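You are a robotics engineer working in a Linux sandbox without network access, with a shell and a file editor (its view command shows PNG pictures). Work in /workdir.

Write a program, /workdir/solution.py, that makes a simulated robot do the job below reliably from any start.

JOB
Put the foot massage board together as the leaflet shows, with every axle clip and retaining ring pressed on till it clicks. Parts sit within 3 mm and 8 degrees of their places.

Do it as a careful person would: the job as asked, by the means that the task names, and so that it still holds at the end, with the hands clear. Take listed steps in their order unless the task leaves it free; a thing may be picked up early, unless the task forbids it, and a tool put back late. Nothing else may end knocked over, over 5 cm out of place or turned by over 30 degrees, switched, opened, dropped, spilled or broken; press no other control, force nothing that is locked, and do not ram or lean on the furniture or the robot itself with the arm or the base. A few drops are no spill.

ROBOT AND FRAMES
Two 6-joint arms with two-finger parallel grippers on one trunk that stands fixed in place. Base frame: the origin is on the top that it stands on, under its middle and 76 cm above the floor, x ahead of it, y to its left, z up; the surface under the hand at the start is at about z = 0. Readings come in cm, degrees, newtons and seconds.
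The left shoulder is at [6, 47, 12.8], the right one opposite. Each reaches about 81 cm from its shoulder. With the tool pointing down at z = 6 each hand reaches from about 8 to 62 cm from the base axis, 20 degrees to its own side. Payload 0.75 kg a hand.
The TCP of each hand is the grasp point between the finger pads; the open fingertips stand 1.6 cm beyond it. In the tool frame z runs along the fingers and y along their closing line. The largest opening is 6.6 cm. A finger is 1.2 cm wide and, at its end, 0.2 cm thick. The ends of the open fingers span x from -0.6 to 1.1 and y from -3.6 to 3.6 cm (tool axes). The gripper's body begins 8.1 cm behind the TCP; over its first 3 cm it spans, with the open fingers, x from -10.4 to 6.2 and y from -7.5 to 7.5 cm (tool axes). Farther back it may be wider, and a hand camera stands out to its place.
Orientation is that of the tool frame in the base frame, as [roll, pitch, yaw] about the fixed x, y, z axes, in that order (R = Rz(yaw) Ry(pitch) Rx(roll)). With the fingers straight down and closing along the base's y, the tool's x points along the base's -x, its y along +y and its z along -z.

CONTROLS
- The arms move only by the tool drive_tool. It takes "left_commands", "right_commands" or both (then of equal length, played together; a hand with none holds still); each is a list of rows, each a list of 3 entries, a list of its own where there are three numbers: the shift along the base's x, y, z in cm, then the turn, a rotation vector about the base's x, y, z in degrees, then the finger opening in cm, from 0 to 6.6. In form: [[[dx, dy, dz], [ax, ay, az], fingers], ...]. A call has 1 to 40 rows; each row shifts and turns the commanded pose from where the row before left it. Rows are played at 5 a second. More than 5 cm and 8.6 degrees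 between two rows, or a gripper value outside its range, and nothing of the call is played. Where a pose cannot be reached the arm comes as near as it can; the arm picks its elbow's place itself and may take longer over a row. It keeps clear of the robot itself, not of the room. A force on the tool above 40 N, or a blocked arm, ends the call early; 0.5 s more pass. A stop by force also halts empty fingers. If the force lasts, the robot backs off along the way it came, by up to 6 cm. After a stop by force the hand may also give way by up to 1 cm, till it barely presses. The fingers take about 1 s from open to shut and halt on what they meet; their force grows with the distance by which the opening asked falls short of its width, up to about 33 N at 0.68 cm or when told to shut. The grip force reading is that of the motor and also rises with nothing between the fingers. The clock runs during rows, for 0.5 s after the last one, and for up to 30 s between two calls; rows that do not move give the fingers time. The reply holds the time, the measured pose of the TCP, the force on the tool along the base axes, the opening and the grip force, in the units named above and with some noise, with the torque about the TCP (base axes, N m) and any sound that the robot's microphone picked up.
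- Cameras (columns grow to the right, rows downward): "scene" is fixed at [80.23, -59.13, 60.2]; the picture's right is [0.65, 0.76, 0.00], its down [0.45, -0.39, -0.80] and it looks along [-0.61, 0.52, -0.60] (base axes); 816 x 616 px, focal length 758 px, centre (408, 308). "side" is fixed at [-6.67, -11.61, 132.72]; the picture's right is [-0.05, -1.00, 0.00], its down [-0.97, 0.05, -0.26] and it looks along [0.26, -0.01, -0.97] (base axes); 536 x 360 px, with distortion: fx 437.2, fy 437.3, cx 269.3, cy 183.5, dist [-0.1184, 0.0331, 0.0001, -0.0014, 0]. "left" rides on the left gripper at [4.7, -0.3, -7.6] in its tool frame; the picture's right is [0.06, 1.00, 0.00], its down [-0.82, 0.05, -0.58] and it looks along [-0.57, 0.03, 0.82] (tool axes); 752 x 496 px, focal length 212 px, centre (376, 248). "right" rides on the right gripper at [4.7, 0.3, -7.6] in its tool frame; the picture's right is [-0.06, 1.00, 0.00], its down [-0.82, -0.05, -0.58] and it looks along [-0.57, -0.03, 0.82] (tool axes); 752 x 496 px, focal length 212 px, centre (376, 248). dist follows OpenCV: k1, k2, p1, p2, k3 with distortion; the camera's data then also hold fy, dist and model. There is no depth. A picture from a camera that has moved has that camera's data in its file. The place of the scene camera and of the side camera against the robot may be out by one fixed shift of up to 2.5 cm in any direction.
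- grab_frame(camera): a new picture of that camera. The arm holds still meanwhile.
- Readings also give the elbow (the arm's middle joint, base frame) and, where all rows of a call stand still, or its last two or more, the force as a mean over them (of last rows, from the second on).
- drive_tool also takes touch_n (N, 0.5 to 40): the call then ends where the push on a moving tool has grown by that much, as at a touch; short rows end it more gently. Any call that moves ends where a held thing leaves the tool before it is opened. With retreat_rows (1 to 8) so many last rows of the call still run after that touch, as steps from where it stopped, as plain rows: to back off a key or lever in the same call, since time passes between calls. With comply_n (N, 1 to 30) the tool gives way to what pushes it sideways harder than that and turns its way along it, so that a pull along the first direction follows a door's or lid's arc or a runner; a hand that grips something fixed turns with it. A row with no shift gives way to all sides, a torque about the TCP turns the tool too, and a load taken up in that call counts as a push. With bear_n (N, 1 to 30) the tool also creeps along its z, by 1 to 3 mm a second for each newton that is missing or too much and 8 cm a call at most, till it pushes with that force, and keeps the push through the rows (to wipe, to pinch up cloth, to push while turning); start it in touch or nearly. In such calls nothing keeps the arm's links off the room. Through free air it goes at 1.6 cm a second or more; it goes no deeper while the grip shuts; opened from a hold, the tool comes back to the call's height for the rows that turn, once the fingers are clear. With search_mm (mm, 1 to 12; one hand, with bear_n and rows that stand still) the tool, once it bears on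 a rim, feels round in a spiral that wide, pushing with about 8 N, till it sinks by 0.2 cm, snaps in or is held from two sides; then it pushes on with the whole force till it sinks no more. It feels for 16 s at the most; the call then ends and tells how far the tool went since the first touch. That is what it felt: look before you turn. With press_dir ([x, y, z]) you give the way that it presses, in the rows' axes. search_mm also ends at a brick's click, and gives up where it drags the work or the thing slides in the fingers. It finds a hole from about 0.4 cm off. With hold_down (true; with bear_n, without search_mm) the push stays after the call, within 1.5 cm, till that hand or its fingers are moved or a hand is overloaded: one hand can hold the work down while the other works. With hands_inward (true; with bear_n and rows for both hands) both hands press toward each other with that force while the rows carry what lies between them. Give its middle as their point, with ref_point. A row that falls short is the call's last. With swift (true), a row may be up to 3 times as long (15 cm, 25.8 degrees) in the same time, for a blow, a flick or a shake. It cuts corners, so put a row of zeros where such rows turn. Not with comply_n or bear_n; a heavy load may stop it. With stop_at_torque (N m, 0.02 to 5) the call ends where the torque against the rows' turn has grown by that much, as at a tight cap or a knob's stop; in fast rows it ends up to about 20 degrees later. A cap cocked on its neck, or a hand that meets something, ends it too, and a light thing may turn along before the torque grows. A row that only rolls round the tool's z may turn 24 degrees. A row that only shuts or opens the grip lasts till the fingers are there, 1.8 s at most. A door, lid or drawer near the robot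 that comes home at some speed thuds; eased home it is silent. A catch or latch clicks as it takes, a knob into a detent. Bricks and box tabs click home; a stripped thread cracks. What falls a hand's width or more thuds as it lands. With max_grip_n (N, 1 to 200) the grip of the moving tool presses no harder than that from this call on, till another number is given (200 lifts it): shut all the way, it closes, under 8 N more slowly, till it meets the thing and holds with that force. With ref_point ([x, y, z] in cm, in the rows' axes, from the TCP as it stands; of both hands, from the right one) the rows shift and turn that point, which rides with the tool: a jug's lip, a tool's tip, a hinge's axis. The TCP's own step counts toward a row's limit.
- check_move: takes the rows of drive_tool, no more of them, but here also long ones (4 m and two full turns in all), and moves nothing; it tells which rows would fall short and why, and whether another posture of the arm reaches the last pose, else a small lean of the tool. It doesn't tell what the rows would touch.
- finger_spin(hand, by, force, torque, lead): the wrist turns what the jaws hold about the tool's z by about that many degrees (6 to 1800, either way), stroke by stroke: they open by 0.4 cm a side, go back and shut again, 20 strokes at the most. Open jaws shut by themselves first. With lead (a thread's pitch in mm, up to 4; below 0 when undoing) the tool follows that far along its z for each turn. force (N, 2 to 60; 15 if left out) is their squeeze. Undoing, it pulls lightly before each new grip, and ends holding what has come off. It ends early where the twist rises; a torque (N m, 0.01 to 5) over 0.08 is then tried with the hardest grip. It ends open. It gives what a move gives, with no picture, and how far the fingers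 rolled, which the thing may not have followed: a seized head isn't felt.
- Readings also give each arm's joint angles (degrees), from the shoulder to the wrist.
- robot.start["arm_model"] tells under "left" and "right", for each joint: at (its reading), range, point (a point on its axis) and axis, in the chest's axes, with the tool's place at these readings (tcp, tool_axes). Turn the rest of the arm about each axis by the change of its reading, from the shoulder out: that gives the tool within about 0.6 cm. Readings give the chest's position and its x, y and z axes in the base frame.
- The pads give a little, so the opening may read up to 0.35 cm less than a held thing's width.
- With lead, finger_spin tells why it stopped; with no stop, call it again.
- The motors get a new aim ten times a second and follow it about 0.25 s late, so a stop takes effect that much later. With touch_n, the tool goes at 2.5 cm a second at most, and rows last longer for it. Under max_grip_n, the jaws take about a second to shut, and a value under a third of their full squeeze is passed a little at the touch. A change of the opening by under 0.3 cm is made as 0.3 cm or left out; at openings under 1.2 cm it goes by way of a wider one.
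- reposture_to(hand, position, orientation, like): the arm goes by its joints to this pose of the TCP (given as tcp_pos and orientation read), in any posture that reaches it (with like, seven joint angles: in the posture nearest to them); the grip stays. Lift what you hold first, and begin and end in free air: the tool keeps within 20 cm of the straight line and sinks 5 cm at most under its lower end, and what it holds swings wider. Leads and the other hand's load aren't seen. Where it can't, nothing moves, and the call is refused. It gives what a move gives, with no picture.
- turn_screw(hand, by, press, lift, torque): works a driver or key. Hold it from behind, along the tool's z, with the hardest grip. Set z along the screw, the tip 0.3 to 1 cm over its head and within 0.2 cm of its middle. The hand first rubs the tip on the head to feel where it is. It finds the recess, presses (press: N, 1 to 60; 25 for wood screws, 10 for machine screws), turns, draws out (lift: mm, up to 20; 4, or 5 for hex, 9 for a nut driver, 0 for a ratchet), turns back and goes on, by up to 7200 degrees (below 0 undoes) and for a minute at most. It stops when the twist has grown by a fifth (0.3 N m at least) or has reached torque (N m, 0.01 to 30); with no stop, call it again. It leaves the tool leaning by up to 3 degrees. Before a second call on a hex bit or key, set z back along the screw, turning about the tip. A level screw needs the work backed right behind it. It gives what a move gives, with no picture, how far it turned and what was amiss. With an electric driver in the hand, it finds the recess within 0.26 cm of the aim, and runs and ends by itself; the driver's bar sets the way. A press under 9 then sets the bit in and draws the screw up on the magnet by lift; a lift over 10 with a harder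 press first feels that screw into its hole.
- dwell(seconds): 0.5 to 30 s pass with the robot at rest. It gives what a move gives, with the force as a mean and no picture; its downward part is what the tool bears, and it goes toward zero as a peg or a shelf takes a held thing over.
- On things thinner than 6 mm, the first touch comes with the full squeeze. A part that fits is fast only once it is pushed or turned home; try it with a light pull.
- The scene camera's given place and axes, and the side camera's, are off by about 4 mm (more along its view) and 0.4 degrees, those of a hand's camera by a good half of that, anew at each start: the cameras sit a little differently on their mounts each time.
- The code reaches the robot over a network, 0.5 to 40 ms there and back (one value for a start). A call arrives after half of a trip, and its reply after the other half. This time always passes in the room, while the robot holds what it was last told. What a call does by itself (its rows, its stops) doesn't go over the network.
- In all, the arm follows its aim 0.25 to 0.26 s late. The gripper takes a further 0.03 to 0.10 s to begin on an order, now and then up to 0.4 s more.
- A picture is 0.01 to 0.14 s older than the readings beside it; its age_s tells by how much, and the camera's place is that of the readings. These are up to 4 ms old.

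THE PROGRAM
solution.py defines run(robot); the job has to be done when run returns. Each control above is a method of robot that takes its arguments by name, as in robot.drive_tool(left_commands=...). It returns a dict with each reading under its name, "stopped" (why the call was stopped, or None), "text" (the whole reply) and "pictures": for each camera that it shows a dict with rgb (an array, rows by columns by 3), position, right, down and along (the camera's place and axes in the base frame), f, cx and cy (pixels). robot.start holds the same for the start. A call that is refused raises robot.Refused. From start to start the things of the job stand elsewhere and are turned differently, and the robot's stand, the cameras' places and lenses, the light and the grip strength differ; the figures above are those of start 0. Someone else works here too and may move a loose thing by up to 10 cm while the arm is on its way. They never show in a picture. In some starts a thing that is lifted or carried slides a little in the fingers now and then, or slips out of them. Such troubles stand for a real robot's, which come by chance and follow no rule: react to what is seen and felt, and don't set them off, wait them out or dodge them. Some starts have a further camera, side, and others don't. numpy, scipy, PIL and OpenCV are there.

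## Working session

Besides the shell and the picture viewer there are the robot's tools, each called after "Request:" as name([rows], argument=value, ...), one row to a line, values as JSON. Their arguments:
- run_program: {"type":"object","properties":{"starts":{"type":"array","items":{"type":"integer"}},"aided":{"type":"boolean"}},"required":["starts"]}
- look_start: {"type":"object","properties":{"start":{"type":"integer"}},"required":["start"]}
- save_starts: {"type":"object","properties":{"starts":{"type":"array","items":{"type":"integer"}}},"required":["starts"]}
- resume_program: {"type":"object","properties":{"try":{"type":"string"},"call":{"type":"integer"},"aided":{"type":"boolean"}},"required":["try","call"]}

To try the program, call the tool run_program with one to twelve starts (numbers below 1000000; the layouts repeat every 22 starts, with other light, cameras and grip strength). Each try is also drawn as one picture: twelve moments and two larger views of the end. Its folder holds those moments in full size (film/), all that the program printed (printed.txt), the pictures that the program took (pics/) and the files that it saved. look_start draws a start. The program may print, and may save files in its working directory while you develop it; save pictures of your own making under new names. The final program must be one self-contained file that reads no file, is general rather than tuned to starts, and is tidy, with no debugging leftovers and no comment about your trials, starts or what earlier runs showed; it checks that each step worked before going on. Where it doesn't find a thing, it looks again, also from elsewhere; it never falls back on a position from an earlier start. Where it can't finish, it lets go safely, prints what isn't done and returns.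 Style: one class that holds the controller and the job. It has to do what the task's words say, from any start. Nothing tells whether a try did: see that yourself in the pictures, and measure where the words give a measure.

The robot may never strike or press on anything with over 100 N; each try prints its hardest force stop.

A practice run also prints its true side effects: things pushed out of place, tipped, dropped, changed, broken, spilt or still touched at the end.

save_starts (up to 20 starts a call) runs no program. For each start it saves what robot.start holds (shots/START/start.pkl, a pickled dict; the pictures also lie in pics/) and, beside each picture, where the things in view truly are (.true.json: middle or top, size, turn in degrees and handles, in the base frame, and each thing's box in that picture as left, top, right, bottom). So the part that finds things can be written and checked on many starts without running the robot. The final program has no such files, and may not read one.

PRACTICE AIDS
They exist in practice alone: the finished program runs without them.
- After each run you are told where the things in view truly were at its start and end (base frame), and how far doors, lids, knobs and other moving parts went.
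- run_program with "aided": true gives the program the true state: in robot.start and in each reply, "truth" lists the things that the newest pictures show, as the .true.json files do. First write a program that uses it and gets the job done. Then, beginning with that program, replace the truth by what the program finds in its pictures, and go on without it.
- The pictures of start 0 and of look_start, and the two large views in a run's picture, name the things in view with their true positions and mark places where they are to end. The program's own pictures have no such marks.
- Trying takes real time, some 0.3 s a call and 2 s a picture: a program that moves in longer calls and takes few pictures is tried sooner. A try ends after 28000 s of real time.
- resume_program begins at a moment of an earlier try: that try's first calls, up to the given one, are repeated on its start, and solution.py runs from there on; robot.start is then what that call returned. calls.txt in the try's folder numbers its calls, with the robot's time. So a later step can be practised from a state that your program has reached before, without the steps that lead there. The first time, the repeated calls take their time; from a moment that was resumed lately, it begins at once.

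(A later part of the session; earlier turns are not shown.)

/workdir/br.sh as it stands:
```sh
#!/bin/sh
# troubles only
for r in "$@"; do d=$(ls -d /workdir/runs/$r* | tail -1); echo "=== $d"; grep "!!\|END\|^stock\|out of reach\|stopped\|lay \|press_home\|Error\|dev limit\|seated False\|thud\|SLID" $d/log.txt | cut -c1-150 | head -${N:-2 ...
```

```bash
cd /workdir && cp tools/core.py versions/v4.py && N=30 ./br.sh 025_start130 025_start131 025_start133 025_start135 025_start139 025_start140 025_start143 025_start144 | cut -c1-125
```

```text
=== /workdir/runs/025_start130
stock 14 missing 0 call 64 sightings 29 epochs 1
 !! TEST DROP axle clip [24.9  -4.09  9.54] call 259
 !! SETBACK the axle clip is not in the fingers call 261
stock 9 missing 0 call 301 sightings 60 epochs 1
 lay [23.  -7.   0.7] up [0. 1. 0.] call 315
 !! TEST DROP small steel ball [ 28.68 -33.49   8.64] call 443
 !! SETBACK the small steel ball is not in the fingers call 445
stock 6 missing 0 call 485 sightings 83 epochs 3
 !! SETBACK the small retaining ring did not go down into its seat call 615
   [call 646] heard: thud
 !! TEST DROP small retaining ring [ 34.92 -37.05  13.49] call 646
 !! SETBACK the small retaining ring is not in the fingers call 648
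stock 1 missing 0 call 688 sightings 105 epochs 3
END calls 716 mounted 14 cpu 60
=== /workdir/runs/025_start131
stock 14 missing 0 call 64 sightings 30 epochs 1
   [call 218] heard: thud
 !! TEST DROP axle clip [28.31  0.54 12.29] call 218
 !! SETBACK the axle clip is not in the fingers call 220
stock 10 missing 0 call 260 sightings 57 epochs 2
 lay [11.  25.   0.7] up [0. 1. 0.] call 310
 !! TEST DROP axle clip [11.85 23.01  7.62] call 312
 !! SETBACK the axle clip is not in the fingers call 314
stock 9 missing 0 call 353 sightings 71 epochs 2
 !! TEST DROP small steel ball [ 24.86 -36.94  10.79] call 457
 !! SETBACK the small steel ball is not in the fingers call 459
stock 6 missing 0 call 499 sightings 92 epochs 2
END calls 671 mounted 14 cpu 62
=== /workdir/runs/025_start133
stock 14 missing 0 call 64 sightings 30 epochs 1
 !! TEST DROP ribbed roller [30.62 -2.19  9.9 ] call 82
 !! SETBACK the ribbed roller is not in the fingers call 84
stock 14 missing 0 call 124 sightings 48 epochs 1
 lay [11.   -9.    1.85] up [0. 0. 1.] call 172
 lay [15.   -1.    0.83] up [0. 0. 1.] call 337
 !! TEST DROP large steel ball [ 23.37 -12.05  10.35] call 403
 !! SETBACK the large steel ball is not in the fingers call 405
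stock 8 missing 0 call 445 sightings 85 epochs 1
 !! SETBACK the large steel ball is not where it was call 448
stock 8 missing 0 call 488 sightings 104 epochs 1
   [call 682] heard: thud
 !! TEST DROP small retaining ring [ 36.22 -21.39  14.48] call 682
 !! SETBACK the small retaining ring is not in the fingers call 684
stock 2 missing 0 call 724 sightings 133 epochs 2
 lay [11.   -9.    0.85] up [ 0.  0. -1.] call 771
 lay [11.    9.    2.17] up [0. 1. 0.] call 795
  v186 held 0.57 n99 h0.02 [-0.22  0.02  0.04] [-0.11 -0.64 -0.13] far 0.73 SLID 0.73 n110 h0.00 [ 0.22 -0.    0.28] [  0.22 
   [call 829] stopped in row 8 (left hand): the force on the tool passed its limit at 44 N (the readings are from after the s
 !! SETBACK stopped in row 8 (left hand): the force on the tool passed its limit at 44 N (the readings call 829
 lay [13.   -1.    2.17] up [0. 1. 0.] call 831
END calls 878 mounted 14 cpu 73
=== /workdir/runs/025_start135
stock 14 missing 0 call 64 sightings 30 epochs 1
 !! TEST DROP large steel ball [22.11  2.37  8.8 ] call 335
 !! SETBACK the large steel ball is not in the fingers call 337
stock 6 missing 1 call 377 sightings 66 epochs 1
stock 6 missing 1 call 415 sightings 79 epochs 1
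stock 6 missing 1 call 453 sightings 91 epochs 2
 !! SETBACK no large steel ball is in sight and in reach call 453
stock 6 missing 1 call 493 sightings 104 epochs 4
stock 6 missing 1 call 531 sightings 122 epochs 4
stock 6 missing 1 call 569 sightings 136 epochs 5
 !! SETBACK no large steel ball is in sight and in reach call 569
stock 6 missing 1 call 609 sightings 153 epochs 5
stock 6 missing 1 call 647 sightings 171 epochs 5
stock 6 missing 1 call 685 sightings 185 epochs 6
 !! SETBACK no large steel ball is in sight and in reach call 685
stock 6 missing 1 call 725 sightings 203 epochs 7
stock 6 missing 1 call 763 sightings 221 epochs 7
stock 6 missing 1 call 801 sightings 237 epochs 9
 !! SETBACK no large steel ball is in sight and in reach call 801
stock 6 missing 1 call 841 sightings 255 epochs 9
stock 6 missing 1 call 879 sightings 273 epochs 9
stock 6 missing 1 call 917 sightings 291 epochs 10
 !! SETBACK no large steel ball is in sight and in reach call 917
stock 6 missing 1 call 957 sightings 309 epochs 11
stock 6 missing 1 call 995 sightings 327 epochs 11
stock 6 missing 1 call 1033 sightings 345 epochs 12
 !! SETBACK no large steel ball is in sight and in reach call 1033
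stock 6 missing 1 call 1073 sightings 363 epochs 13
stock 6 missing 1 call 1111 sightings 381 epochs 13
stock 6 missing 1 call 1149 sightings 399 epochs 14
=== /workdir/runs/025_start139
stock 14 missing 0 call 64 sightings 29 epochs 1
 lay [17.   -3.    1.85] up [0. 0. 1.] call 110
  v58 seated False 0.71 n79 h-0.24 [-0.04  0.7  -0.  ] [-0.82  0.23  0.69] TRUE [-0.01  0.58  0.03] yaw 1 tilt 15
 !! SETBACK the axle clip does not sit in its seat call 273
stock 10 missing 0 call 312 sightings 61 epochs 1
 lay [17.    1.    0.83] up [0. 0. 1.] call 368
 !! TEST DROP axle clip [19.3  18.37  7.48] call 370
 !! SETBACK the axle clip is not in the fingers call 372
stock 9 missing 0 call 411 sightings 76 epochs 1
 lay [29.   -3.    1.55] up [-1.  0.  0.] call 427
 lay [25.   -3.    0.83] up [0. 0. 1.] call 451
 !! SETBACK the board is not where it was call 550
 !! SETBACK the board is not where it was call 558
 !! SETBACK the board is not where it was call 564
 lay [17.  -1.   1.8] up [0. 0. 1.] call 566
 !! SETBACK the board is not where it was call 597
 !! TEST DROP large retaining ring [ 29.36 -28.59  10.4 ] call 678
 !! SETBACK the large retaining ring is not in the fingers call 680
stock 4 missing 0 call 720 sightings 111 epochs 1
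 !! SETBACK the board is not where it was call 767
 !! TEST DROP small retaining ring [ 36.59 -35.29   7.92] call 803
 !! SETBACK the small retaining ring is not in the fingers call 805
stock 2 missing 0 call 845 sightings 124 epochs 3
 !! SETBACK the board is not where it was call 869
 press_home call 923
END calls 937 mounted 14 cpu 74
=== /workdir/runs/025_start140
stock 14 missing 0 call 64 sightings 30 epochs 1
 lay [11.   9.   0.7] up [0. 1. 0.] call 252
  v60 held 0.64 n103 h-0.16 [ 0.11 -0.01  0.09] [0.03 1.26 0.29] far 0.79 SLID 0.79 n126 h-0.06 [0.02 0.   0.05] [0.16 3.66 0
  v61 held 0.72 n97 h-0.05 [ 0.12 -0.    0.12] [-0.22  0.29  0.36] far 0.85 SLID 0.85 n114 h-0.03 [-0.03  0.01  0.02] [-0.17 
 !! TEST DROP large steel ball [ 26.82 -29.04   7.85] call 349
 !! SETBACK the large steel ball is not in the fingers call 351
stock 7 missing 0 call 391 sightings 66 epochs 1
   [call 431] heard: thud
 !! TEST DROP small steel ball [ 21.61 -38.36  14.32] call 431
 !! SETBACK the small steel ball is not in the fingers call 433
stock 5 missing 1 call 473 sightings 83 epochs 2
stock 5 missing 1 call 511 sightings 94 epochs 2
stock 5 missing 1 call 549 sightings 103 epochs 2
stock 4 missing 1 call 615 sightings 120 epochs 2
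stock 4 missing 1 call 653 sightings 133 epochs 2
stock 4 missing 1 call 691 sightings 146 epochs 2
 !! SETBACK no small steel ball is in sight and in reach call 691
stock 4 missing 1 call 731 sightings 158 epochs 2
stock 4 missing 1 call 769 sightings 171 epochs 2
stock 4 missing 1 call 807 sightings 184 epochs 2
 !! SETBACK no small steel ball is in sight and in reach call 807
stock 4 missing 1 call 847 sightings 197 epochs 2
stock 4 missing 1 call 885 sightings 210 epochs 2
stock 4 missing 1 call 923 sightings 223 epochs 2
 !! SETBACK no small steel ball is in sight and in reach call 923
stock 4 missing 1 call 963 sightings 236 epochs 2
stock 4 missing 1 call 1001 sightings 249 epochs 2
stock 4 missing 1 call 1039 sightings 262 epochs 2
 !! SETBACK no small steel ball is in sight and in reach call 1039
stock 4 missing 1 call 1079 sightings 275 epochs 2
=== /workdir/runs/025_start143
stock 14 missing 0 call 64 sightings 30 epochs 1
  v56 held 0.55 n92 h-0.15 [ 0.1  -0.01 -0.03] [-0.06  1.38 -0.11] far 0.70 SLID 0.70 n115 h-0.03 [ 0.13 -0.    0.03] [ 0.11 
 lay [11.   9.   0.7] up [0. 1. 0.] call 265
   [call 267] heard: thud
 !! TEST DROP axle clip [13.98  5.6  27.84] call 267
 !! SETBACK the axle clip is not in the fingers call 269
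stock 9 missing 0 call 308 sightings 59 epochs 5
 !! SETBACK no axle clip is in sight and in reach call 308
stock 9 missing 0 call 348 sightings 71 epochs 8
 !! SETBACK no axle clip is in sight and in reach call 348
stock 9 missing 0 call 388 sightings 83 epochs 11
 !! SETBACK no axle clip is in sight and in reach call 388
stock 9 missing 0 call 428 sightings 95 epochs 13
 !! SETBACK no axle clip is in sight and in reach call 428
stock 9 missing 0 call 468 sightings 107 epochs 17
 !! SETBACK no axle clip is in sight and in reach call 468
stock 9 missing 0 call 508 sightings 118 epochs 20
 !! SETBACK no axle clip is in sight and in reach call 508
stock 9 missing 0 call 548 sightings 130 epochs 22
 !! SETBACK no axle clip is in sight and in reach call 548
stock 9 missing 0 call 588 sightings 142 epochs 25
 !! SETBACK no axle clip is in sight and in reach call 588
stock 9 missing 0 call 628 sightings 153 epochs 28
 !! SETBACK no axle clip is in sight and in reach call 628
END calls 631 mounted 5 cpu 120
=== /workdir/runs/025_start144
stock 14 missing 0 call 64 sightings 30 epochs 1
 !! TEST DROP axle clip [22.14 11.54  9.1 ] call 189
 !! SETBACK the axle clip is not in the fingers call 191
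stock 11 missing 0 call 230 sightings 53 epochs 1
 lay [ 13.   -23.     0.83] up [0. 0. 1.] call 245
 press_home call 295
 !! SETBACK the axle clip is not where it was call 319
stock 10 missing 0 call 358 sightings 74 epochs 1
 lay [15.   -9.    0.83] up [0. 0. 1.] call 376
 !! TEST DROP axle clip [22.51  1.79 14.24] call 378
 !! SETBACK the axle clip is not in the fingers call 380
stock 10 missing 0 call 420 sightings 90 epochs 1
 lay [15.   -9.    1.55] up [-1.  0.  0.] call 434
 lay [ 13.   -19.     0.83] up [0. 0. 1.] call 461
 lay [11.    9.    0.83] up [ 0.  0. -1.] call 527
 lay [15.  -9.   0.7] up [0. 1. 0.] call 552
 !! TEST DROP large retaining ring [ 28.8  -32.32   9.97] call 727
 !! SETBACK the large retaining ring is not in the fingers call 729
stock 4 missing 0 call 769 sightings 123 epochs 4
 press_home call 801
 press_home call 852
END calls 936 mounted 14 cpu 93
```

```bash
cd /workdir && wc -l src/*.py && cat build.sh && cat solution.py | head -40
```

```text
  121 src/a_geometry.py
  168 src/b_shapes.py
  173 src/c_vision.py
  127 src/d_search.py
   67 src/e_terrain.py
  466 src/f_class.py
  105 src/g_plan.py
  202 src/h_job.py
 1429 total
#!/bin/sh
cd /workdir && cat src/*.py > tools/core.py && python -c "import sys; sys.path.insert(0,'tools'); import core"
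import sys; sys.path.insert(0,'/workdir/tools')
from dev import run
```

```bash
cd /workdir && cat src/h_job.py
```

```text
    # ------------------------------------------------------------ handling the parts

    def check_grip(self, arm, slack=.3):
        """Raises InterruptedError, with the hand empty and open, unless it still holds its part."""
        if not -.55 < arm.gap - arm.held.width < slack:
            name, arm.held, self.doubtful = arm.held.kind.name, None, True
            self.grip(arm, arm.gap + GRIP_ROOM)
            raise InterruptedError(f"the {name} is not in the fingers")

    def pick(self, plan):
        """Takes a loose part after a close look at it."""
        arm, part, kind = plan.arm, plan.part, plan.part.kind
        width, meant = kind.widths[plan.grasp], inv(kind.grasps[plan.grasp])
        self.grip(arm, WIDEST)
        self.travel(arm, moved(plan.tool, way_out(plan.tool) * 5))
        view = self.photograph(arm)
        self.see_board(view)
        found = refit([view], kind, part.pose, .6, part.tilt)
        if found.score < .4 or norm(found.change[:3]) > 1.3:
            raise InterruptedError(f"the {kind.name} is not where it was")
        tool = found.pose @ inv(part.pose) @ plan.tool
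        arm.opening = min(WIDEST, width + GRIP_ROOM)
        self.settle(arm, moved(tool, way_out(tool) * 2.4), .12)
        if self.lower(arm, tool, way_out(tool)) > .55:
            raise InterruptedError(f"the fingers did not get down round the {kind.name}")
        self.loose = [other for other in self.loose if other is not part]
        arm.held = Record(kind=kind, meant=meant, taken=meant, grip=meant, width=width, tries=0)
        self.grip(arm, 0)
        arm.held.taken = arm.held.grip = inv(self.tool(arm)) @ tool @ meant
        arm.held.grip[1, 3] = 0
        self.check_grip(arm, slack=GRIP_ROOM - .1)
        self.back_out(arm)
        self.check_grip(arm)
        self.see_held(self.photograph(arm))

    def let_go(self, arm):
        """Opens the fingers and takes them up and away."""
        arm.held = None
        self.grip(arm, arm.gap + GRIP_ROOM)
        self.back_out(arm)
        self.grip(arm, WIDEST)

    def lay_down(self, arm, plan):
        """Sets the held part down on the table."""
        held, place = arm.held, plan.place @ plan.twin
        self.travel(arm, pose(3.5 * Z) @ place @ inv(held.grip))
        self.check_grip(arm)
        self.see_held(self.photograph(arm))
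        tool = place @ inv(held.grip)
        self.settle(arm, pose(1.2 * Z) @ tool, .15)
        if self.lower(arm, pose(-.1 * Z) @ tool) > .8:
            raise InterruptedError(f"the {held.kind.name} did not get down to the table")
        lying = moved(plan.place, (self.tool(arm) @ held.grip - place)[:3, 3] * (1, 1, 0))
        self.loose.append(Record(kind=held.kind, pose=lying, tilt=held.kind.tips))
        self.let_go(arm)

    def set_aside(self, arm):
        """Lets go of the held part on a bare spot, however it sits in the fingers."""
        terrain = self.terrain()
        spots = np.array([pose(spot + 4 * Z) for spot in self.free_spots(terrain)]).reshape(-1, 4, 4)
        tools = combined(spots, turns(Z, range(0, 360, 30)) @ DOWN)
        costs = self.rate(arm, tools, arm.held.width, terrain)
        if np.isfinite(costs).any() and self.setbacks < ATTEMPTS - 2:
            self.travel(arm, tools[costs.argmin()])
        self.doubtful = True
        self.lower(arm, moved(self.tool(arm), -self.tool(arm)[2, 3] * Z))
        self.let_go(arm)

    def insert(self, arm, seat):
        """Lines the held part up over its seat, lowers it, presses it home and lets it go."""
        held, kind = arm.held, arm.held.kind
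        held.tries += 1
        tool = self.board @ seat @ inv(held.grip)
        way = Z + kind.slant * np.sign(seat[1, 3]) * self.board[:3, 1]
        self.travel(arm, moved(tool, (kind.entry + 2.8) * way))
        for lift, within in ((kind.entry + .6, .15), (kind.entry, .07)):
            self.check_grip(arm)
            view = self.photograph(arm)
            if not self.see_board(view):
                self.find_board(arm)
                raise InterruptedError("the board is not where it was")
            self.see_held(view)
            before, tool = tool, view.board @ seat @ inv(held.grip)
            if norm((tool - before)[:3, 3]) > 1.5:
                raise InterruptedError(f"the {kind.name} is not over its seat")
            self.settle(arm, moved(tool, lift * way), within)
        if self.lower(arm, moved(tool, kind.drop * Z), way / norm(way)) > .6 and not self.clicked:
            raise InterruptedError(f"the {kind.name} did not go down into its seat")
        if kind.clicks:
            self.press(arm, PUSH_IN_GRIP)
        self.let_go(arm)

    def find_board(self, arm):
        """Looks for the board from above, round where it was."""
        middle = self.board[:3, 3] + PLATE_TOP * Z
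        return any(self.see_board(view, search=True) for shift in (0 * X, 8 * Y, -8 * Y, -8 * X, 8 * X)
                   for view in self.look(arm, middle + shift, 28))

    def press_home(self, kind, seat):
        """Presses with the fingertips on a part that sits loosely on its seat."""
        tips, terrain = combined(seat @ kind.twins, kind.presses), self.terrain()
        costs = np.array([self.rate(arm, pose(.3 * Z) @ self.board @ tips, kind.press_gap, terrain)
                          for arm in self.arms])
        if np.isinf(costs.min()):
            raise InterruptedError(f"the {kind.name} is out of reach")
        number, best = np.unravel_index(costs.argmin(), costs.shape)
        arm = self.arms[number]
        self.travel(arm, pose(4 * Z) @ self.board @ tips[best])
        view = self.photograph(arm)
        if not self.see_board(view):
            raise InterruptedError("the board is not where it was")
        tool = view.board @ tips[best]
        self.grip(arm, kind.press_gap)
        self.settle(arm, pose(1.2 * Z) @ tool, .07)
        self.lower(arm, tool)
        self.press(arm, PUSH_WITH_TIPS)
        self.back_out(arm)
        self.grip(arm, WIDEST)

    def recover(self):
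        """Takes the hands up after a step that went wrong, but never a part that has clicked on."""
        self.setbacks += 1
        for arm in self.arms:
            if arm.held and self.clicked:
                arm.held = None
            with suppress(InterruptedError):
                if not arm.parked:
                    self.grip(arm, 0 if arm.held else arm.gap + GRIP_ROOM)
                    self.back_out(arm, 4 if self.tool(arm)[2, 3] < 14 else 0)
            with suppress(InterruptedError):
                if arm.held:
                    self.check_grip(arm)
        self.doubtful |= not self.holder() and not self.clicked

    def holder(self):
        return next((arm for arm in self.arms if arm.held), None)

    # ------------------------------------------------------------ the job

    def advance(self, kind, seat):
        """Takes the next step towards filling a seat; true once it is filled."""
        if self.clicked:
            return True
        if not self.holder():
            if self.doubtful or not any(part.kind is kind for part in self.loose):
                self.look_again()
            plan = self.plan_pick(kind, seat)
            if plan is None:
                raise InterruptedError(f"no {kind.name} is in sight and in reach")
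            self.pick(plan)
        arm = self.holder()
        plan = self.plan_put(arm, seat)
        if plan is None:
            self.set_aside(arm)
            return False
        if not plan.seated:
            self.lay_down(arm, plan)
            return False
        self.insert(arm, seat @ plan.twin)
        if not self.clicked and not self.see_seated(self.photograph(arm), kind, seat):
            raise InterruptedError(f"the {kind.name} does not sit in its seat")
        for _ in range(2):
            if kind.clicks and not self.clicked:
                self.press_home(kind, seat)
        if kind.clicks and not self.clicked:
            raise InterruptedError(f"the {kind.name} did not click")
        return True

    def withdraw(self):
        """Sets down what is still held and parks both arms."""
        if self.holder():
            self.set_aside(self.holder())
        for arm in self.arms:
            self.park(arm)
        return True

    def persist(self, step, *arguments):
        """Repeats a step until it reports success; gives the reason if it never does."""
        self.setbacks, self.clicked, reason = 0, False, "it took too many attempts"
        for _ in range(ATTEMPTS):
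            try:
                if step(*arguments):
                    return None
            except InterruptedError as error:
                reason = str(error)
                self.recover()
        return reason

    def run(self):
        steps = [(kind, number) for kind in KINDS for number in range(len(kind.seats))]
        reason = None if self.boards else self.persist(self.survey)
        for kind, number in steps[len(self.mounted):]:
            reason = reason or self.persist(self.advance, kind, kind.seats[number])
            if not reason:
                self.mounted.append((kind, number))
        self.persist(self.withdraw)
        if reason:
            print(f"Not done ({reason}):", ", ".join(kind.name for kind, _ in steps[len(self.mounted):]))


def run(robot):
    Assembly(robot).run()
```

```bash
cd /workdir && cat src/f_class.py
```

```text
class Assembly:
    """The controller and the job."""

    def __init__(self, robot):
        self.robot = robot
        self.arms = [self.new_arm(name) for name in ("left", "right")]
        self.boards, self.sightings, self.misfit = [], [], 0.
        self.loose, self.mounted = [], []
        self.ground = np.full(MAP_SIZE, CLUTTER_TOP, np.float32)
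        self.doubtful, self.clicked, self.setbacks = False, False, 0
        self.random = np.random.default_rng(0)

    def new_arm(self, name):
        """An arm's state. Its errors: six joint offsets, camera shift and turn, stand's lean."""
        start = self.robot.start
        shoulder = np.add(start["chest position"], start["arm_model"][name]["point"][1])
        arm = Record(name=name, shoulder=shoulder, side=np.sign(shoulder[1]), lag=np.zeros(6),
                     opening=WIDEST, held=None, parked=False, wood=None,
                     errors=np.zeros(14), usual=np.zeros(14),
                     doubt=np.r_[1.5 * DEG, [3 * DEG] * 5, .2, .2, .3, [.3 * DEG] * 5])
        self.read(arm, start)
        arm.mount = inv(self.tool(arm)) @ camera_pose(start["pictures"][name])
        return arm

    # ------------------------------------------------------------ moving

    @staticmethod
    def read(arm, reply):
        turn = Rotation.from_euler("xyz", reply[arm.name + "_orientation"], degrees=True)
        arm.joints = inverse(pose(arm.shoulder), pose(reply[arm.name + "_tcp_pos"], turn.as_rotvec()))
        arm.gap, arm.force = reply[arm.name + "_finger_gap"], reply[arm.name + "_contact_force"]

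    def call(self, control, **arguments):
        """Uses one of the robot's controls and listens for a click meanwhile."""
        try:
            reply = getattr(self.robot, control)(**arguments)
        except self.robot.Refused as refusal:
            raise InterruptedError(str(refusal)) from refusal
        self.clicked |= re.search(r"heard:.*(snap|click)", reply["text"]) is not None
        return reply

    @staticmethod
    def stand(arm):
        return pose(arm.shoulder, (*arm.errors[12:], 0))

    def posture(self, arm, joints):
        """Where the tool and the joints truly are at these readings."""
        return forward(self.stand(arm), joints + arm.errors[:6])

    def tool(self, arm):
        return self.posture(arm, arm.joints)[0]

    def levers(self, arm):
        """How far the tool moves, along x, y and z, for a turn of each joint."""
        tool, hinges = self.posture(arm, arm.joints)
        return np.cross(hinges[:, 1], tool[:3, 3] - hinges[:, 0]).T

    def solve(self, arm, tools):
        """The joint readings at which the tool truly has these poses, or comes nearest."""
        joints = inverse(self.stand(arm), tools, STRETCH) - arm.errors[:6]
        return np.clip(joints, LOWEST - 3 * DEG, HIGHEST + DEG)

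    def reaches(self, arm, tools):
        joints = inverse(self.stand(arm), tools) - arm.errors[:6]
        return ((joints > LOWEST) & (joints < HIGHEST)).all(-1)

    def command(self, arm, aims, rest):
        """Plays rows through these commanded joint angles; raises InterruptedError at a stop."""
        aim, rows = arm.joints + arm.lag, []
        for stop in aims:
            step = between(*(forward(np.eye(4), joints - SAG)[0] for joints in (aim, stop)))
            pieces = int(max(norm(step[:3]) / 4.8, norm(step[3:]) / (8.4 * DEG))) + 1
            step, aim = step / pieces, stop
            rows += [[step[:3].tolist(), (step[3:] / DEG).tolist(), arm.opening]] * pieces
        rows += [[[0, 0, 0], [0, 0, 0], arm.opening]] * rest
        for first in range(0, len(rows), 40):
            reply = self.call("drive_tool", **{arm.name + "_commands": rows[first:first + 40]})
            self.read(arm, reply)
            if reply["stopped"]:
                arm.lag = np.zeros(6)
                raise InterruptedError(reply["stopped"])
        arm.lag = aim - arm.joints

    def drive(self, arm, path, rest=1):
        """Follows a path of joint readings, one a row, leading each joint by its friction."""
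        before, last, lag, way, aims = arm.joints, arm.joints, arm.lag, np.zeros(6), []
        for joints in path:
            turning = abs(joints - last) > .04 * DEG
            way = np.where(turning, np.sign(joints - last), way)
            lag = np.where(turning, way * play(joints), lag)
            if not aims and abs(lag - arm.lag).max() > DEG:
                aims.append(last + lag)
            aims.append(joints + lag)
            last = joints
        self.command(arm, aims, rest)
        followed, limit = (abs(arm.joints - before) > .3 * DEG) & (way != 0), play(arm.joints)
        arm.lag = np.where(followed, way * limit, np.clip(arm.lag, -limit, limit))

    def line(self, arm, goal):
        """Moves the tool straight to a pose, by about a centimetre a row."""
        start = self.tool(arm)
        step = between(start, goal)
        count = int(max(norm(step[:3]), norm(step[3:]) * 20)) + 1
        tools = np.array([moved(start, step * share) for share in np.arange(1, count + 1) / count])
        self.drive(arm, self.solve(arm, tools))

    def nudge(self, arm, goal, onward=(0, 0, 0)):
        """One short step: the big joints make up what is missing to the goal, and all go onward."""
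        levers = self.levers(arm)[:, :3]
        miss = goal[:3, 3] - self.tool(arm)[:3, 3]
        step = np.linalg.solve(levers.T @ levers + np.eye(3), levers.T @ miss)
        here, there = self.solve(arm, np.array([goal, moved(goal, onward)]))
        self.drive(arm, [arm.joints + np.r_[step, 0, 0, 0] + there - here])

    def settle(self, arm, goal, within):
        """Brings the tool to within that many cm sideways of a pose, and about to its height."""
        miss = between(self.tool(arm), goal)
        if norm(miss[:3]) > .6 or norm(miss[3:]) > 1.2 * DEG:
            self.line(arm, goal)
        for _ in range(6):
            miss = (self.tool(arm) - goal)[:3, 3]
            if arm.force[2] > TOUCH:
                raise InterruptedError("the hand met something on its way down")
            if norm(miss[:2]) < within and abs(miss[2]) < .4:
                break
            self.nudge(arm, moved(goal, np.clip(miss[2] - .1, -.25, .2) * Z))

    def lower(self, arm, goal, way=Z):
        """Comes down to a pose against this direction in short steps, until there or in touch.

        Gives the distance that is left.
        """
        left = (self.tool(arm) - goal)[:3, 3] @ way
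        for _ in range(int(left / .4) + 6):
            if left < .08 or self.clicked or arm.force[2] > TOUCH:
                break
            self.nudge(arm, moved(goal, left * way), -min(left, .4) * way)
            left = (self.tool(arm) - goal)[:3, 3] @ way
        return left

    def press(self, arm, hardest):
        """Pushes straight down, harder step by step, until a click; then eases off."""
        start = self.tool(arm)[2, 3]
        for _ in range(18):
            if self.clicked or arm.force[2] > hardest or start - self.tool(arm)[2, 3] > 1.5:
                break
            self.command(arm, [arm.joints + arm.lag - 3.5 * self.levers(arm)[2] / STIFFNESS], 1)
        self.command(arm, [arm.joints], 1)

    def grip(self, arm, opening):
        """Opens or shuts the fingers, with the arm no longer pushing, and waits for them."""
        if arm.force[2] > TOUCH:
            self.command(arm, [arm.joints], 1)
        rest = 3 + int(abs(arm.gap - opening) * .8)
        arm.opening = float(np.clip(opening, 0, WIDEST))
        self.command(arm, [], rest)

    def back_out(self, arm, distance=5.):
        tool = self.tool(arm)
        self.line(arm, moved(tool, way_out(tool) * distance))

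    def outer_points(self, arm):
        """Points on the hand and on what it holds, in the tool's frame."""
        held = [apply(arm.held.grip, corners_of(arm.held.kind))] if arm.held else []
        return np.vstack([hand_points(arm.gap, max(arm.gap, arm.opening)), *held])

    def swing(self, arm, goal):
        """Moves the tool up, across and down to a pose, as low as is safe."""
        def tools_at(path):
            return np.array([self.posture(arm, joints)[0] for joints in path])

        ends, points, heights = np.array([self.tool(arm), goal]), self.outer_points(arm), self.terrain().wide
        for height in range(6, 30, 2):
            raised = ends.copy()
            raised[:, 2, 3] = np.maximum(ends[:, 2, 3], height)
            across = tools_at(np.linspace(*self.solve(arm, raised), 40))
            across[:, 2, 3] = np.maximum(across[:, 2, 3], height)
            if headroom(apply(tools_at(self.solve(arm, across)), points), heights).min() > 1.5:
                break
        tools = np.concatenate([np.linspace(ends[0], raised[0], 5), across, np.linspace(raised[1], ends[1], 5)])
        steps = np.array([between(a, b) for a, b in zip(tools, tools[1:])])
        length = np.r_[0, np.cumsum(np.maximum(norm(steps[:, :3], axis=1), norm(steps[:, 3:], axis=1) * 28))]
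        count = int(length[-1] / 2.5) + 3
        speed = np.minimum(np.minimum(np.arange(count), np.arange(count)[::-1]) + 1, 3)
        stops = length[-1] * np.cumsum(speed) / speed.sum()
        path = [np.interp(stops, length, column) for column in self.solve(arm, tools).T]
        self.drive(arm, np.transpose(path), rest=2)

    def park(self, arm):
        if not arm.parked:
            self.swing(arm, pose(arm.shoulder + (22, 0, 14)) @ DOWN)
            arm.parked = True

    def travel(self, arm, goal):
        """Moves the tool to a pose, with the other arm out of the way."""
        self.park(self.arms[arm is self.arms[0]])
        arm.parked = False
        self.swing(arm, goal)

    # ------------------------------------------------------------ seeing the board

    def camera(self, arm, joints):
        tool, hinges = self.posture(arm, joints)
        return tool @ arm.mount @ pose(arm.errors[6:9], arm.errors[9:12]), hinges

    def photograph(self, arm):
        """Takes a picture with the arm's camera and masks its own fingers."""
        view = develop(self.call("grab_frame", camera=arm.name)["pictures"][arm.name])
        view.arm, view.joints, view.gap = arm, arm.joints, arm.gap
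        self.update(view)
        return view

    def update(self, view):
        """Places a view by the arm's latest calibration."""
        view.camera = self.camera(view.arm, view.joints)[0]
        view.tool = self.posture(view.arm, view.joints)[0]
        view.hidden = covered(unmasked(view), [(fingers(FINGER, view.gap), view.tool)]).hidden

    def viewpoint(self, arm, target, distance, turn=0., lean=0.):
        """A safe tool pose in reach whose camera looks at the target from about that far."""
        out, points, heights = target - arm.shoulder, self.outer_points(arm), self.terrain().wide
        for distance in distance + np.arange(0, 15, 3):
            for tilt in np.arange(lean, 70 * DEG, 5 * DEG):
                tool = (pose(turn=np.arctan2(out[1], out[0]) * Z) @ pose(turn=(np.pi - tilt) * Y)
                        @ pose(turn=turn * Z))
                tool[:3, 3] = target - tool[:3, :3] @ (arm.mount[:3, 3] + distance * (Z - .14 * X))
                if self.reaches(arm, tool) and headroom(apply(tool, points), heights) > 3:
                    return tool
        return None

    def look(self, arm, *aim):
        """A view of a target, in a list that is empty if there is no safe place for it."""
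        tool = self.viewpoint(arm, *aim)
        if tool is None:
            return []
        self.travel(arm, tool)
        return [self.photograph(arm)]

    def find_mount(self, arm, views):
        """Measures from the open fingertips' outline how the camera sits on the hand."""
        camera = inv(views[0].tool) @ views[0].camera
        views = [Record(**{**vars(view), "camera": camera}) for view in views]
        for view in views:
            view.hidden = 1 - paint(view, fingers([box((0, .5, .6), (3, 3, 3))], view.gap), np.eye(4))
        gap = np.mean([view.gap for view in views])
        found = fit(views, [("dark", fingers([FINGERTIP], gap))], np.eye(4), camera,
                    (.3, .3, .4, 1e-3, 1e-3, 1e-3), (12, 8, 5, 3, 2), halo=.03)
        if found.score > .5:
            arm.usual[6:9] = arm.errors[6:9] = arm.errors[6:9] - found.change[:3]
            arm.doubt[6:9] = (.03, .03, .05)

    @property
    def board(self):
        x, y, yaw = self.boards[-1]
        return pose((x, y, 0), yaw * Z)

    def on_board(self, colour=None):
        """The (solids, pose) of the mounted parts, or of those of one colour."""
        return [(kind.solids, self.board @ kind.seats[number]) for kind, number in self.mounted
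                if colour in (None, kind.colour)]

    def over_board(self, point):
        return (abs(apply(inv(self.board), point)[0, :2]) < (14, 8)).all()

    def calibrate(self, sightings, boards):
        """The arms' errors and board places that explain these sightings best, and the misfit."""
        arms = [Record(**vars(arm)) for arm in self.arms]
        state = np.r_[arms[0].errors, arms[1].errors, np.ravel(boards)]
        usual = np.r_[arms[0].usual, arms[1].usual, np.ravel(boards)]
        prior = np.r_[arms[0].doubt, arms[1].doubt, np.full(state.size - 28, 100.)] ** -2
        for _ in range(6):
            arms[0].errors, arms[1].errors = state[:14], state[14:28]
            normal, pull = np.diag(prior), prior * (usual - state)
            misfit = (prior * (usual - state) ** 2).sum()
            for seen in sightings:
                camera, hinges = self.camera(arms[seen.arm], seen.joints)
                own, place = 14 * seen.arm, 28 + 3 * seen.board
                x, y, yaw = state[place:place + 3]
                miss = between(np.eye(4), seen.matrix @ inv(pose((x, y, 0), yaw * Z)) @ camera)
                points = np.vstack([hinges[:, 0], hinges[:2, 0], (x, y, 0)])
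                axes = np.vstack([hinges[:, 1], X, Y, Z])
                twists = np.hstack([np.cross(axes, camera[:3, 3] - points) @ camera[:3, :3],
                                    axes @ camera[:3, :3]]).T
                slope = np.zeros((6, state.size))
                slope[:, own:own + 14] = np.hstack([twists[:, :6], np.eye(6), twists[:, 6:8]])
                slope[:3, place:place + 2], slope[:, place + 2] = -camera[:2, :3].T, -twists[:, 8]
                square = miss @ seen.weight @ miss
                weighted = slope.T @ seen.weight / np.sqrt(1 + square / 20)
                normal, pull = normal + weighted @ slope, pull - weighted @ miss
                misfit += 40 * (np.sqrt(1 + square / 20) - 1)
            step = np.linalg.solve(normal, pull)
            state = state + step
            if step @ pull < .3:
                break
        return state, misfit

    def learn(self, view, found):
        """Adds a sighting of the board, which may have been moved; false if it cannot be right."""
        wobble = np.diag(np.r_[[.06] * 3, [.12 * DEG] * 3] ** 2)
        weight = inv(inv(found.information + 1e-3 * np.eye(6)) + wobble)
        place = (*found.pose[:2, 3], np.arctan2(found.pose[1, 0], found.pose[0, 0]))
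        matrix = inv(view.camera) @ found.pose
        for boards, allowed in [(self.boards, 14)] * bool(self.boards) + [(self.boards + [place], 35)]:
            seen = Record(arm=int(view.arm is self.arms[1]), joints=view.joints, matrix=matrix,
                          weight=weight, board=len(boards) - 1)
            state, misfit = self.calibrate(self.sightings + [seen], boards)
            if misfit - self.misfit < allowed:
                self.arms[0].errors, self.arms[1].errors = state[:14], state[14:28]
                self.boards, self.misfit = list(state[28:].reshape(-1, 3)), misfit
                self.sightings.append(seen)
                self.update(view)
                view.board = view.camera @ matrix
                return True
        return False

    def see_board(self, view, search=False):
        """Finds the board where it is expected or, with search, anywhere in the picture."""
        def found_at(seen, guess, shift, reaches, least):
            found = fit([seen], BOARD, guess, seen.camera, [shift] * 3 + [2 * shift * DEG] * 3, reaches, 3.)
            return found.score > .62 and found.edges > least and self.learn(view, found)

        self.update(view)
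        held, far = view.arm.held, (16, 12, 8, 5, 3, 2, 2)
        bare = covered(view, [(held.kind.solids, view.tool @ held.grip)] if held else [])
        if self.boards:
            seen = covered(bare, self.on_board())
            if found_at(seen, self.board, .3, (6, 4, 2, 2), 60) or found_at(seen, self.board, 1., far, 120):
                return True
        if not search:
            return False
        ahead = view.camera[:3, 3] + view.camera[:3, :3] @ (0, -.3, 1) * (view.camera[2, 3] - PLATE_TOP)
        poses = [pose((*ahead[:2], 0), yaw * Z) for yaw in np.arange(0, 360, 10) * DEG]
        for _, guess in match([bare], BOARD, poses, np.r_[ahead[:2], PLATE_TOP], 18, 30, .4, 1.2)[:4]:
            parts = [(kind.solids, guess @ kind.seats[number]) for kind, number in self.mounted]
            if found_at(covered(bare, parts), guess, 3., far, 120):
                return True
        return False

    def study_board(self, arm):
        """Views of the board from several sides, which calibrate the arm."""
        views = []
        for along, distance, turn, lean in ((0, 30, 0, 0), (0, 24, 70, 0), (0, 22, -70, 0),
                                            (0, 20, 0, 25), (6, 18, 0, 0), (-6, 18, 0, 0)):
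            target = apply(self.board, np.array([along, 0, PLATE_TOP]))[0]
            for view in self.look(arm, target, distance, turn * DEG, lean * DEG):
                self.see_board(view, search=True)
                views.append(view)
        return views

    # ------------------------------------------------------------ seeing the table

    def sweep(self, arm, x):
        """Views from above along a line over the arm's side of the table, the innermost first."""
        views = []
        for stop in [(21, 40), (21, 49)] + [(x, y) for y in range(51, -4, -9)]:
            target = np.r_[stop, PLATE_TOP] * (1, arm.side, 1)
            out = target - arm.shoulder
            views += self.look(arm, target, 30, np.arctan2(out[1], out[0]) + arm.side * np.pi / 2)
        return views[::-1]

    def overview(self, x):
        """Sweeps with both arms and finds the board in the views."""
        views = []
        for arm in self.arms:
            own, seen = self.sweep(arm, x), False
            if arm.wood is None:
                arm.wood = wood_colour(own)
                self.find_mount(arm, own)
            for number, view in enumerate(own):
                seen |= self.see_board(view, search=not seen and number < 4)
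            views += own
        return views

    def map_table(self, views):
        for view in views:
            self.update(view)
        things = [(part.kind.solids, part.pose) for part in self.loose]
        self.ground = map_ground(views, things + self.on_board() + [(FITTINGS + PLATE, self.board)])
        raise_map(self.ground, POLE, np.eye(4))
        for arm in self.arms:
            foot = pose(arm.shoulder * (1, 1, 0))
            beside = foot @ pose((16, 0, 3)) @ DOWN
            read = forward(pose(arm.shoulder), self.solve(arm, beside))[0]
            raise_map(self.ground, PEDESTAL, beside @ inv(read) @ foot)

    def missing(self, kind):
        """How many parts of a kind are neither mounted, held nor known to lie somewhere."""
        known = ([own for own, _ in self.mounted] + [part.kind for part in self.loose]
                 + [arm.held.kind for arm in self.arms if arm.held])
        return len(kind.seats) - sum(own is kind for own in known)

    def floors(self, kind, point):
        """The heights that a part near this point may rest on."""
        around = self.ground[cells(lathe([(kind.radius + r, 0) for r in (.5, 1, 1.5)], point))]
        on_tray = (around < TRAY_TOP).mean() > 6 * (around == 0).mean() + .2
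        return (TRAY_TOP,) if on_tray else (0, TRAY_TOP)

    def take_stock(self, views):
        """Finds the loose parts in these views and maps all else as obstacles."""
        self.loose, finds = [], []
        self.map_table(views)
        for kind in filter(self.missing, KINDS):
            alike = self.on_board(kind.colour) + [(FITTINGS, self.board)] * (kind.colour in ("dark", "steel"))
            masked = [covered(view, alike) for view in views]
            for point in blobs(masked, kind, TRAY_TOP)[:self.missing(kind) + 5]:
                if not self.over_board(point):
                    finds.append(identify(masked, kind, point, self.floors(kind, point), kind.tips))
            for point in list(filter(self.over_board, blobs(masked, kind, PLATE_TOP + 1.2)))[:2]:
                finds.append(identify(masked, kind, point, PLATE_TOP + np.arange(4) * .8, 12.))
        for part in sorted(finds, key=lambda part: -part.score):
            if part.score > .25 and self.missing(part.kind) and all(
                    norm(part.pose[:3, 3] - other.pose[:3, 3]) > 1.5 for other in self.loose):
                self.loose.append(part)
        self.map_table(views)
        self.doubtful = False

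    def survey(self):
        """Calibrates both arms on the board and takes stock; true if there were views enough."""
        self.boards, self.sightings, self.misfit = [], [], 0.
        views = self.overview(SWEEPS[self.setbacks % len(SWEEPS)])
        if not self.boards:
            raise InterruptedError("the board was not found")
        self.map_table(views)
        self.take_stock(views + self.study_board(self.arms[0]) + self.study_board(self.arms[1]))
        return len(self.sightings) > 2 * len(self.boards) + 8

    def look_again(self):
        """Takes stock anew, from more places as long as parts are missing."""
        views = []
        for x in SWEEPS:
            views += self.overview(x)
            self.take_stock(views)
            if not any(map(self.missing, KINDS)):
                break

    def see_held(self, view):
        """Measures how the part sits in the fingers; only a clearly better fit says it turned."""
        held, colour = view.arm.held, view.arm.held.kind.colour
        if colour == "steel":
            return
        if colour != "dark":
            alike = [(part.kind.solids, part.pose) for part in self.loose if part.kind is held.kind]
            view = covered(unmasked(view), alike + self.on_board(colour) + self.on_board("steel"), 1)

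        def fitted(grip, spread, reaches):
            jaws = np.array([(-9, -1, -9), (9, 1, 9)]) * (1, view.gap / 2 + PAD_GIVE, 1) + grip[1, 3] * Y
            looks = [[points.clip(*jaws) for points in body] for body in placed(held.kind.looks, grip)]
            found = fit([view], [(colour, looks)], view.tool, view.tool @ pose(grip[:3, 3]),
                        spread * np.repeat([1, DEG], 3), reaches, halo=.1)
            return found.score, inv(view.tool) @ found.pose @ grip

        score, grip = fitted(held.taken, (.15, .05, .2, .5, .5, .5), (10, 7, 4, 3, 2, 2))
        free_score, free_grip = fitted(held.grip, (.4, .05, .4, 2, 12, 2), (16, 12, 8, 5, 3, 2, 2))
        if free_score > max(score + .12, .45):
            held.grip = free_grip
        elif score > .45:
            held.grip = grip

    def see_seated(self, view, kind, seat):
        """Whether the view shows a part of this kind sitting in this seat."""
        place = (view.board if self.see_board(view) else self.board) @ seat
        if kind.colour == "steel":
            return (signs(view, "glint")[paint(view, kind.looks, place) > 0] > 0).sum() >= 3
        found = fit([view], [(kind.colour, kind.looks)], place, place,
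                    (.2, .2, .003 if kind.clicks else .1, DEG, DEG, 3 * DEG), (7, 5, 3, 2, 2))
        return found.score > .4 and norm(found.change[:3]) < .32 and norm(found.change[3:]) < 8 * DEG
```

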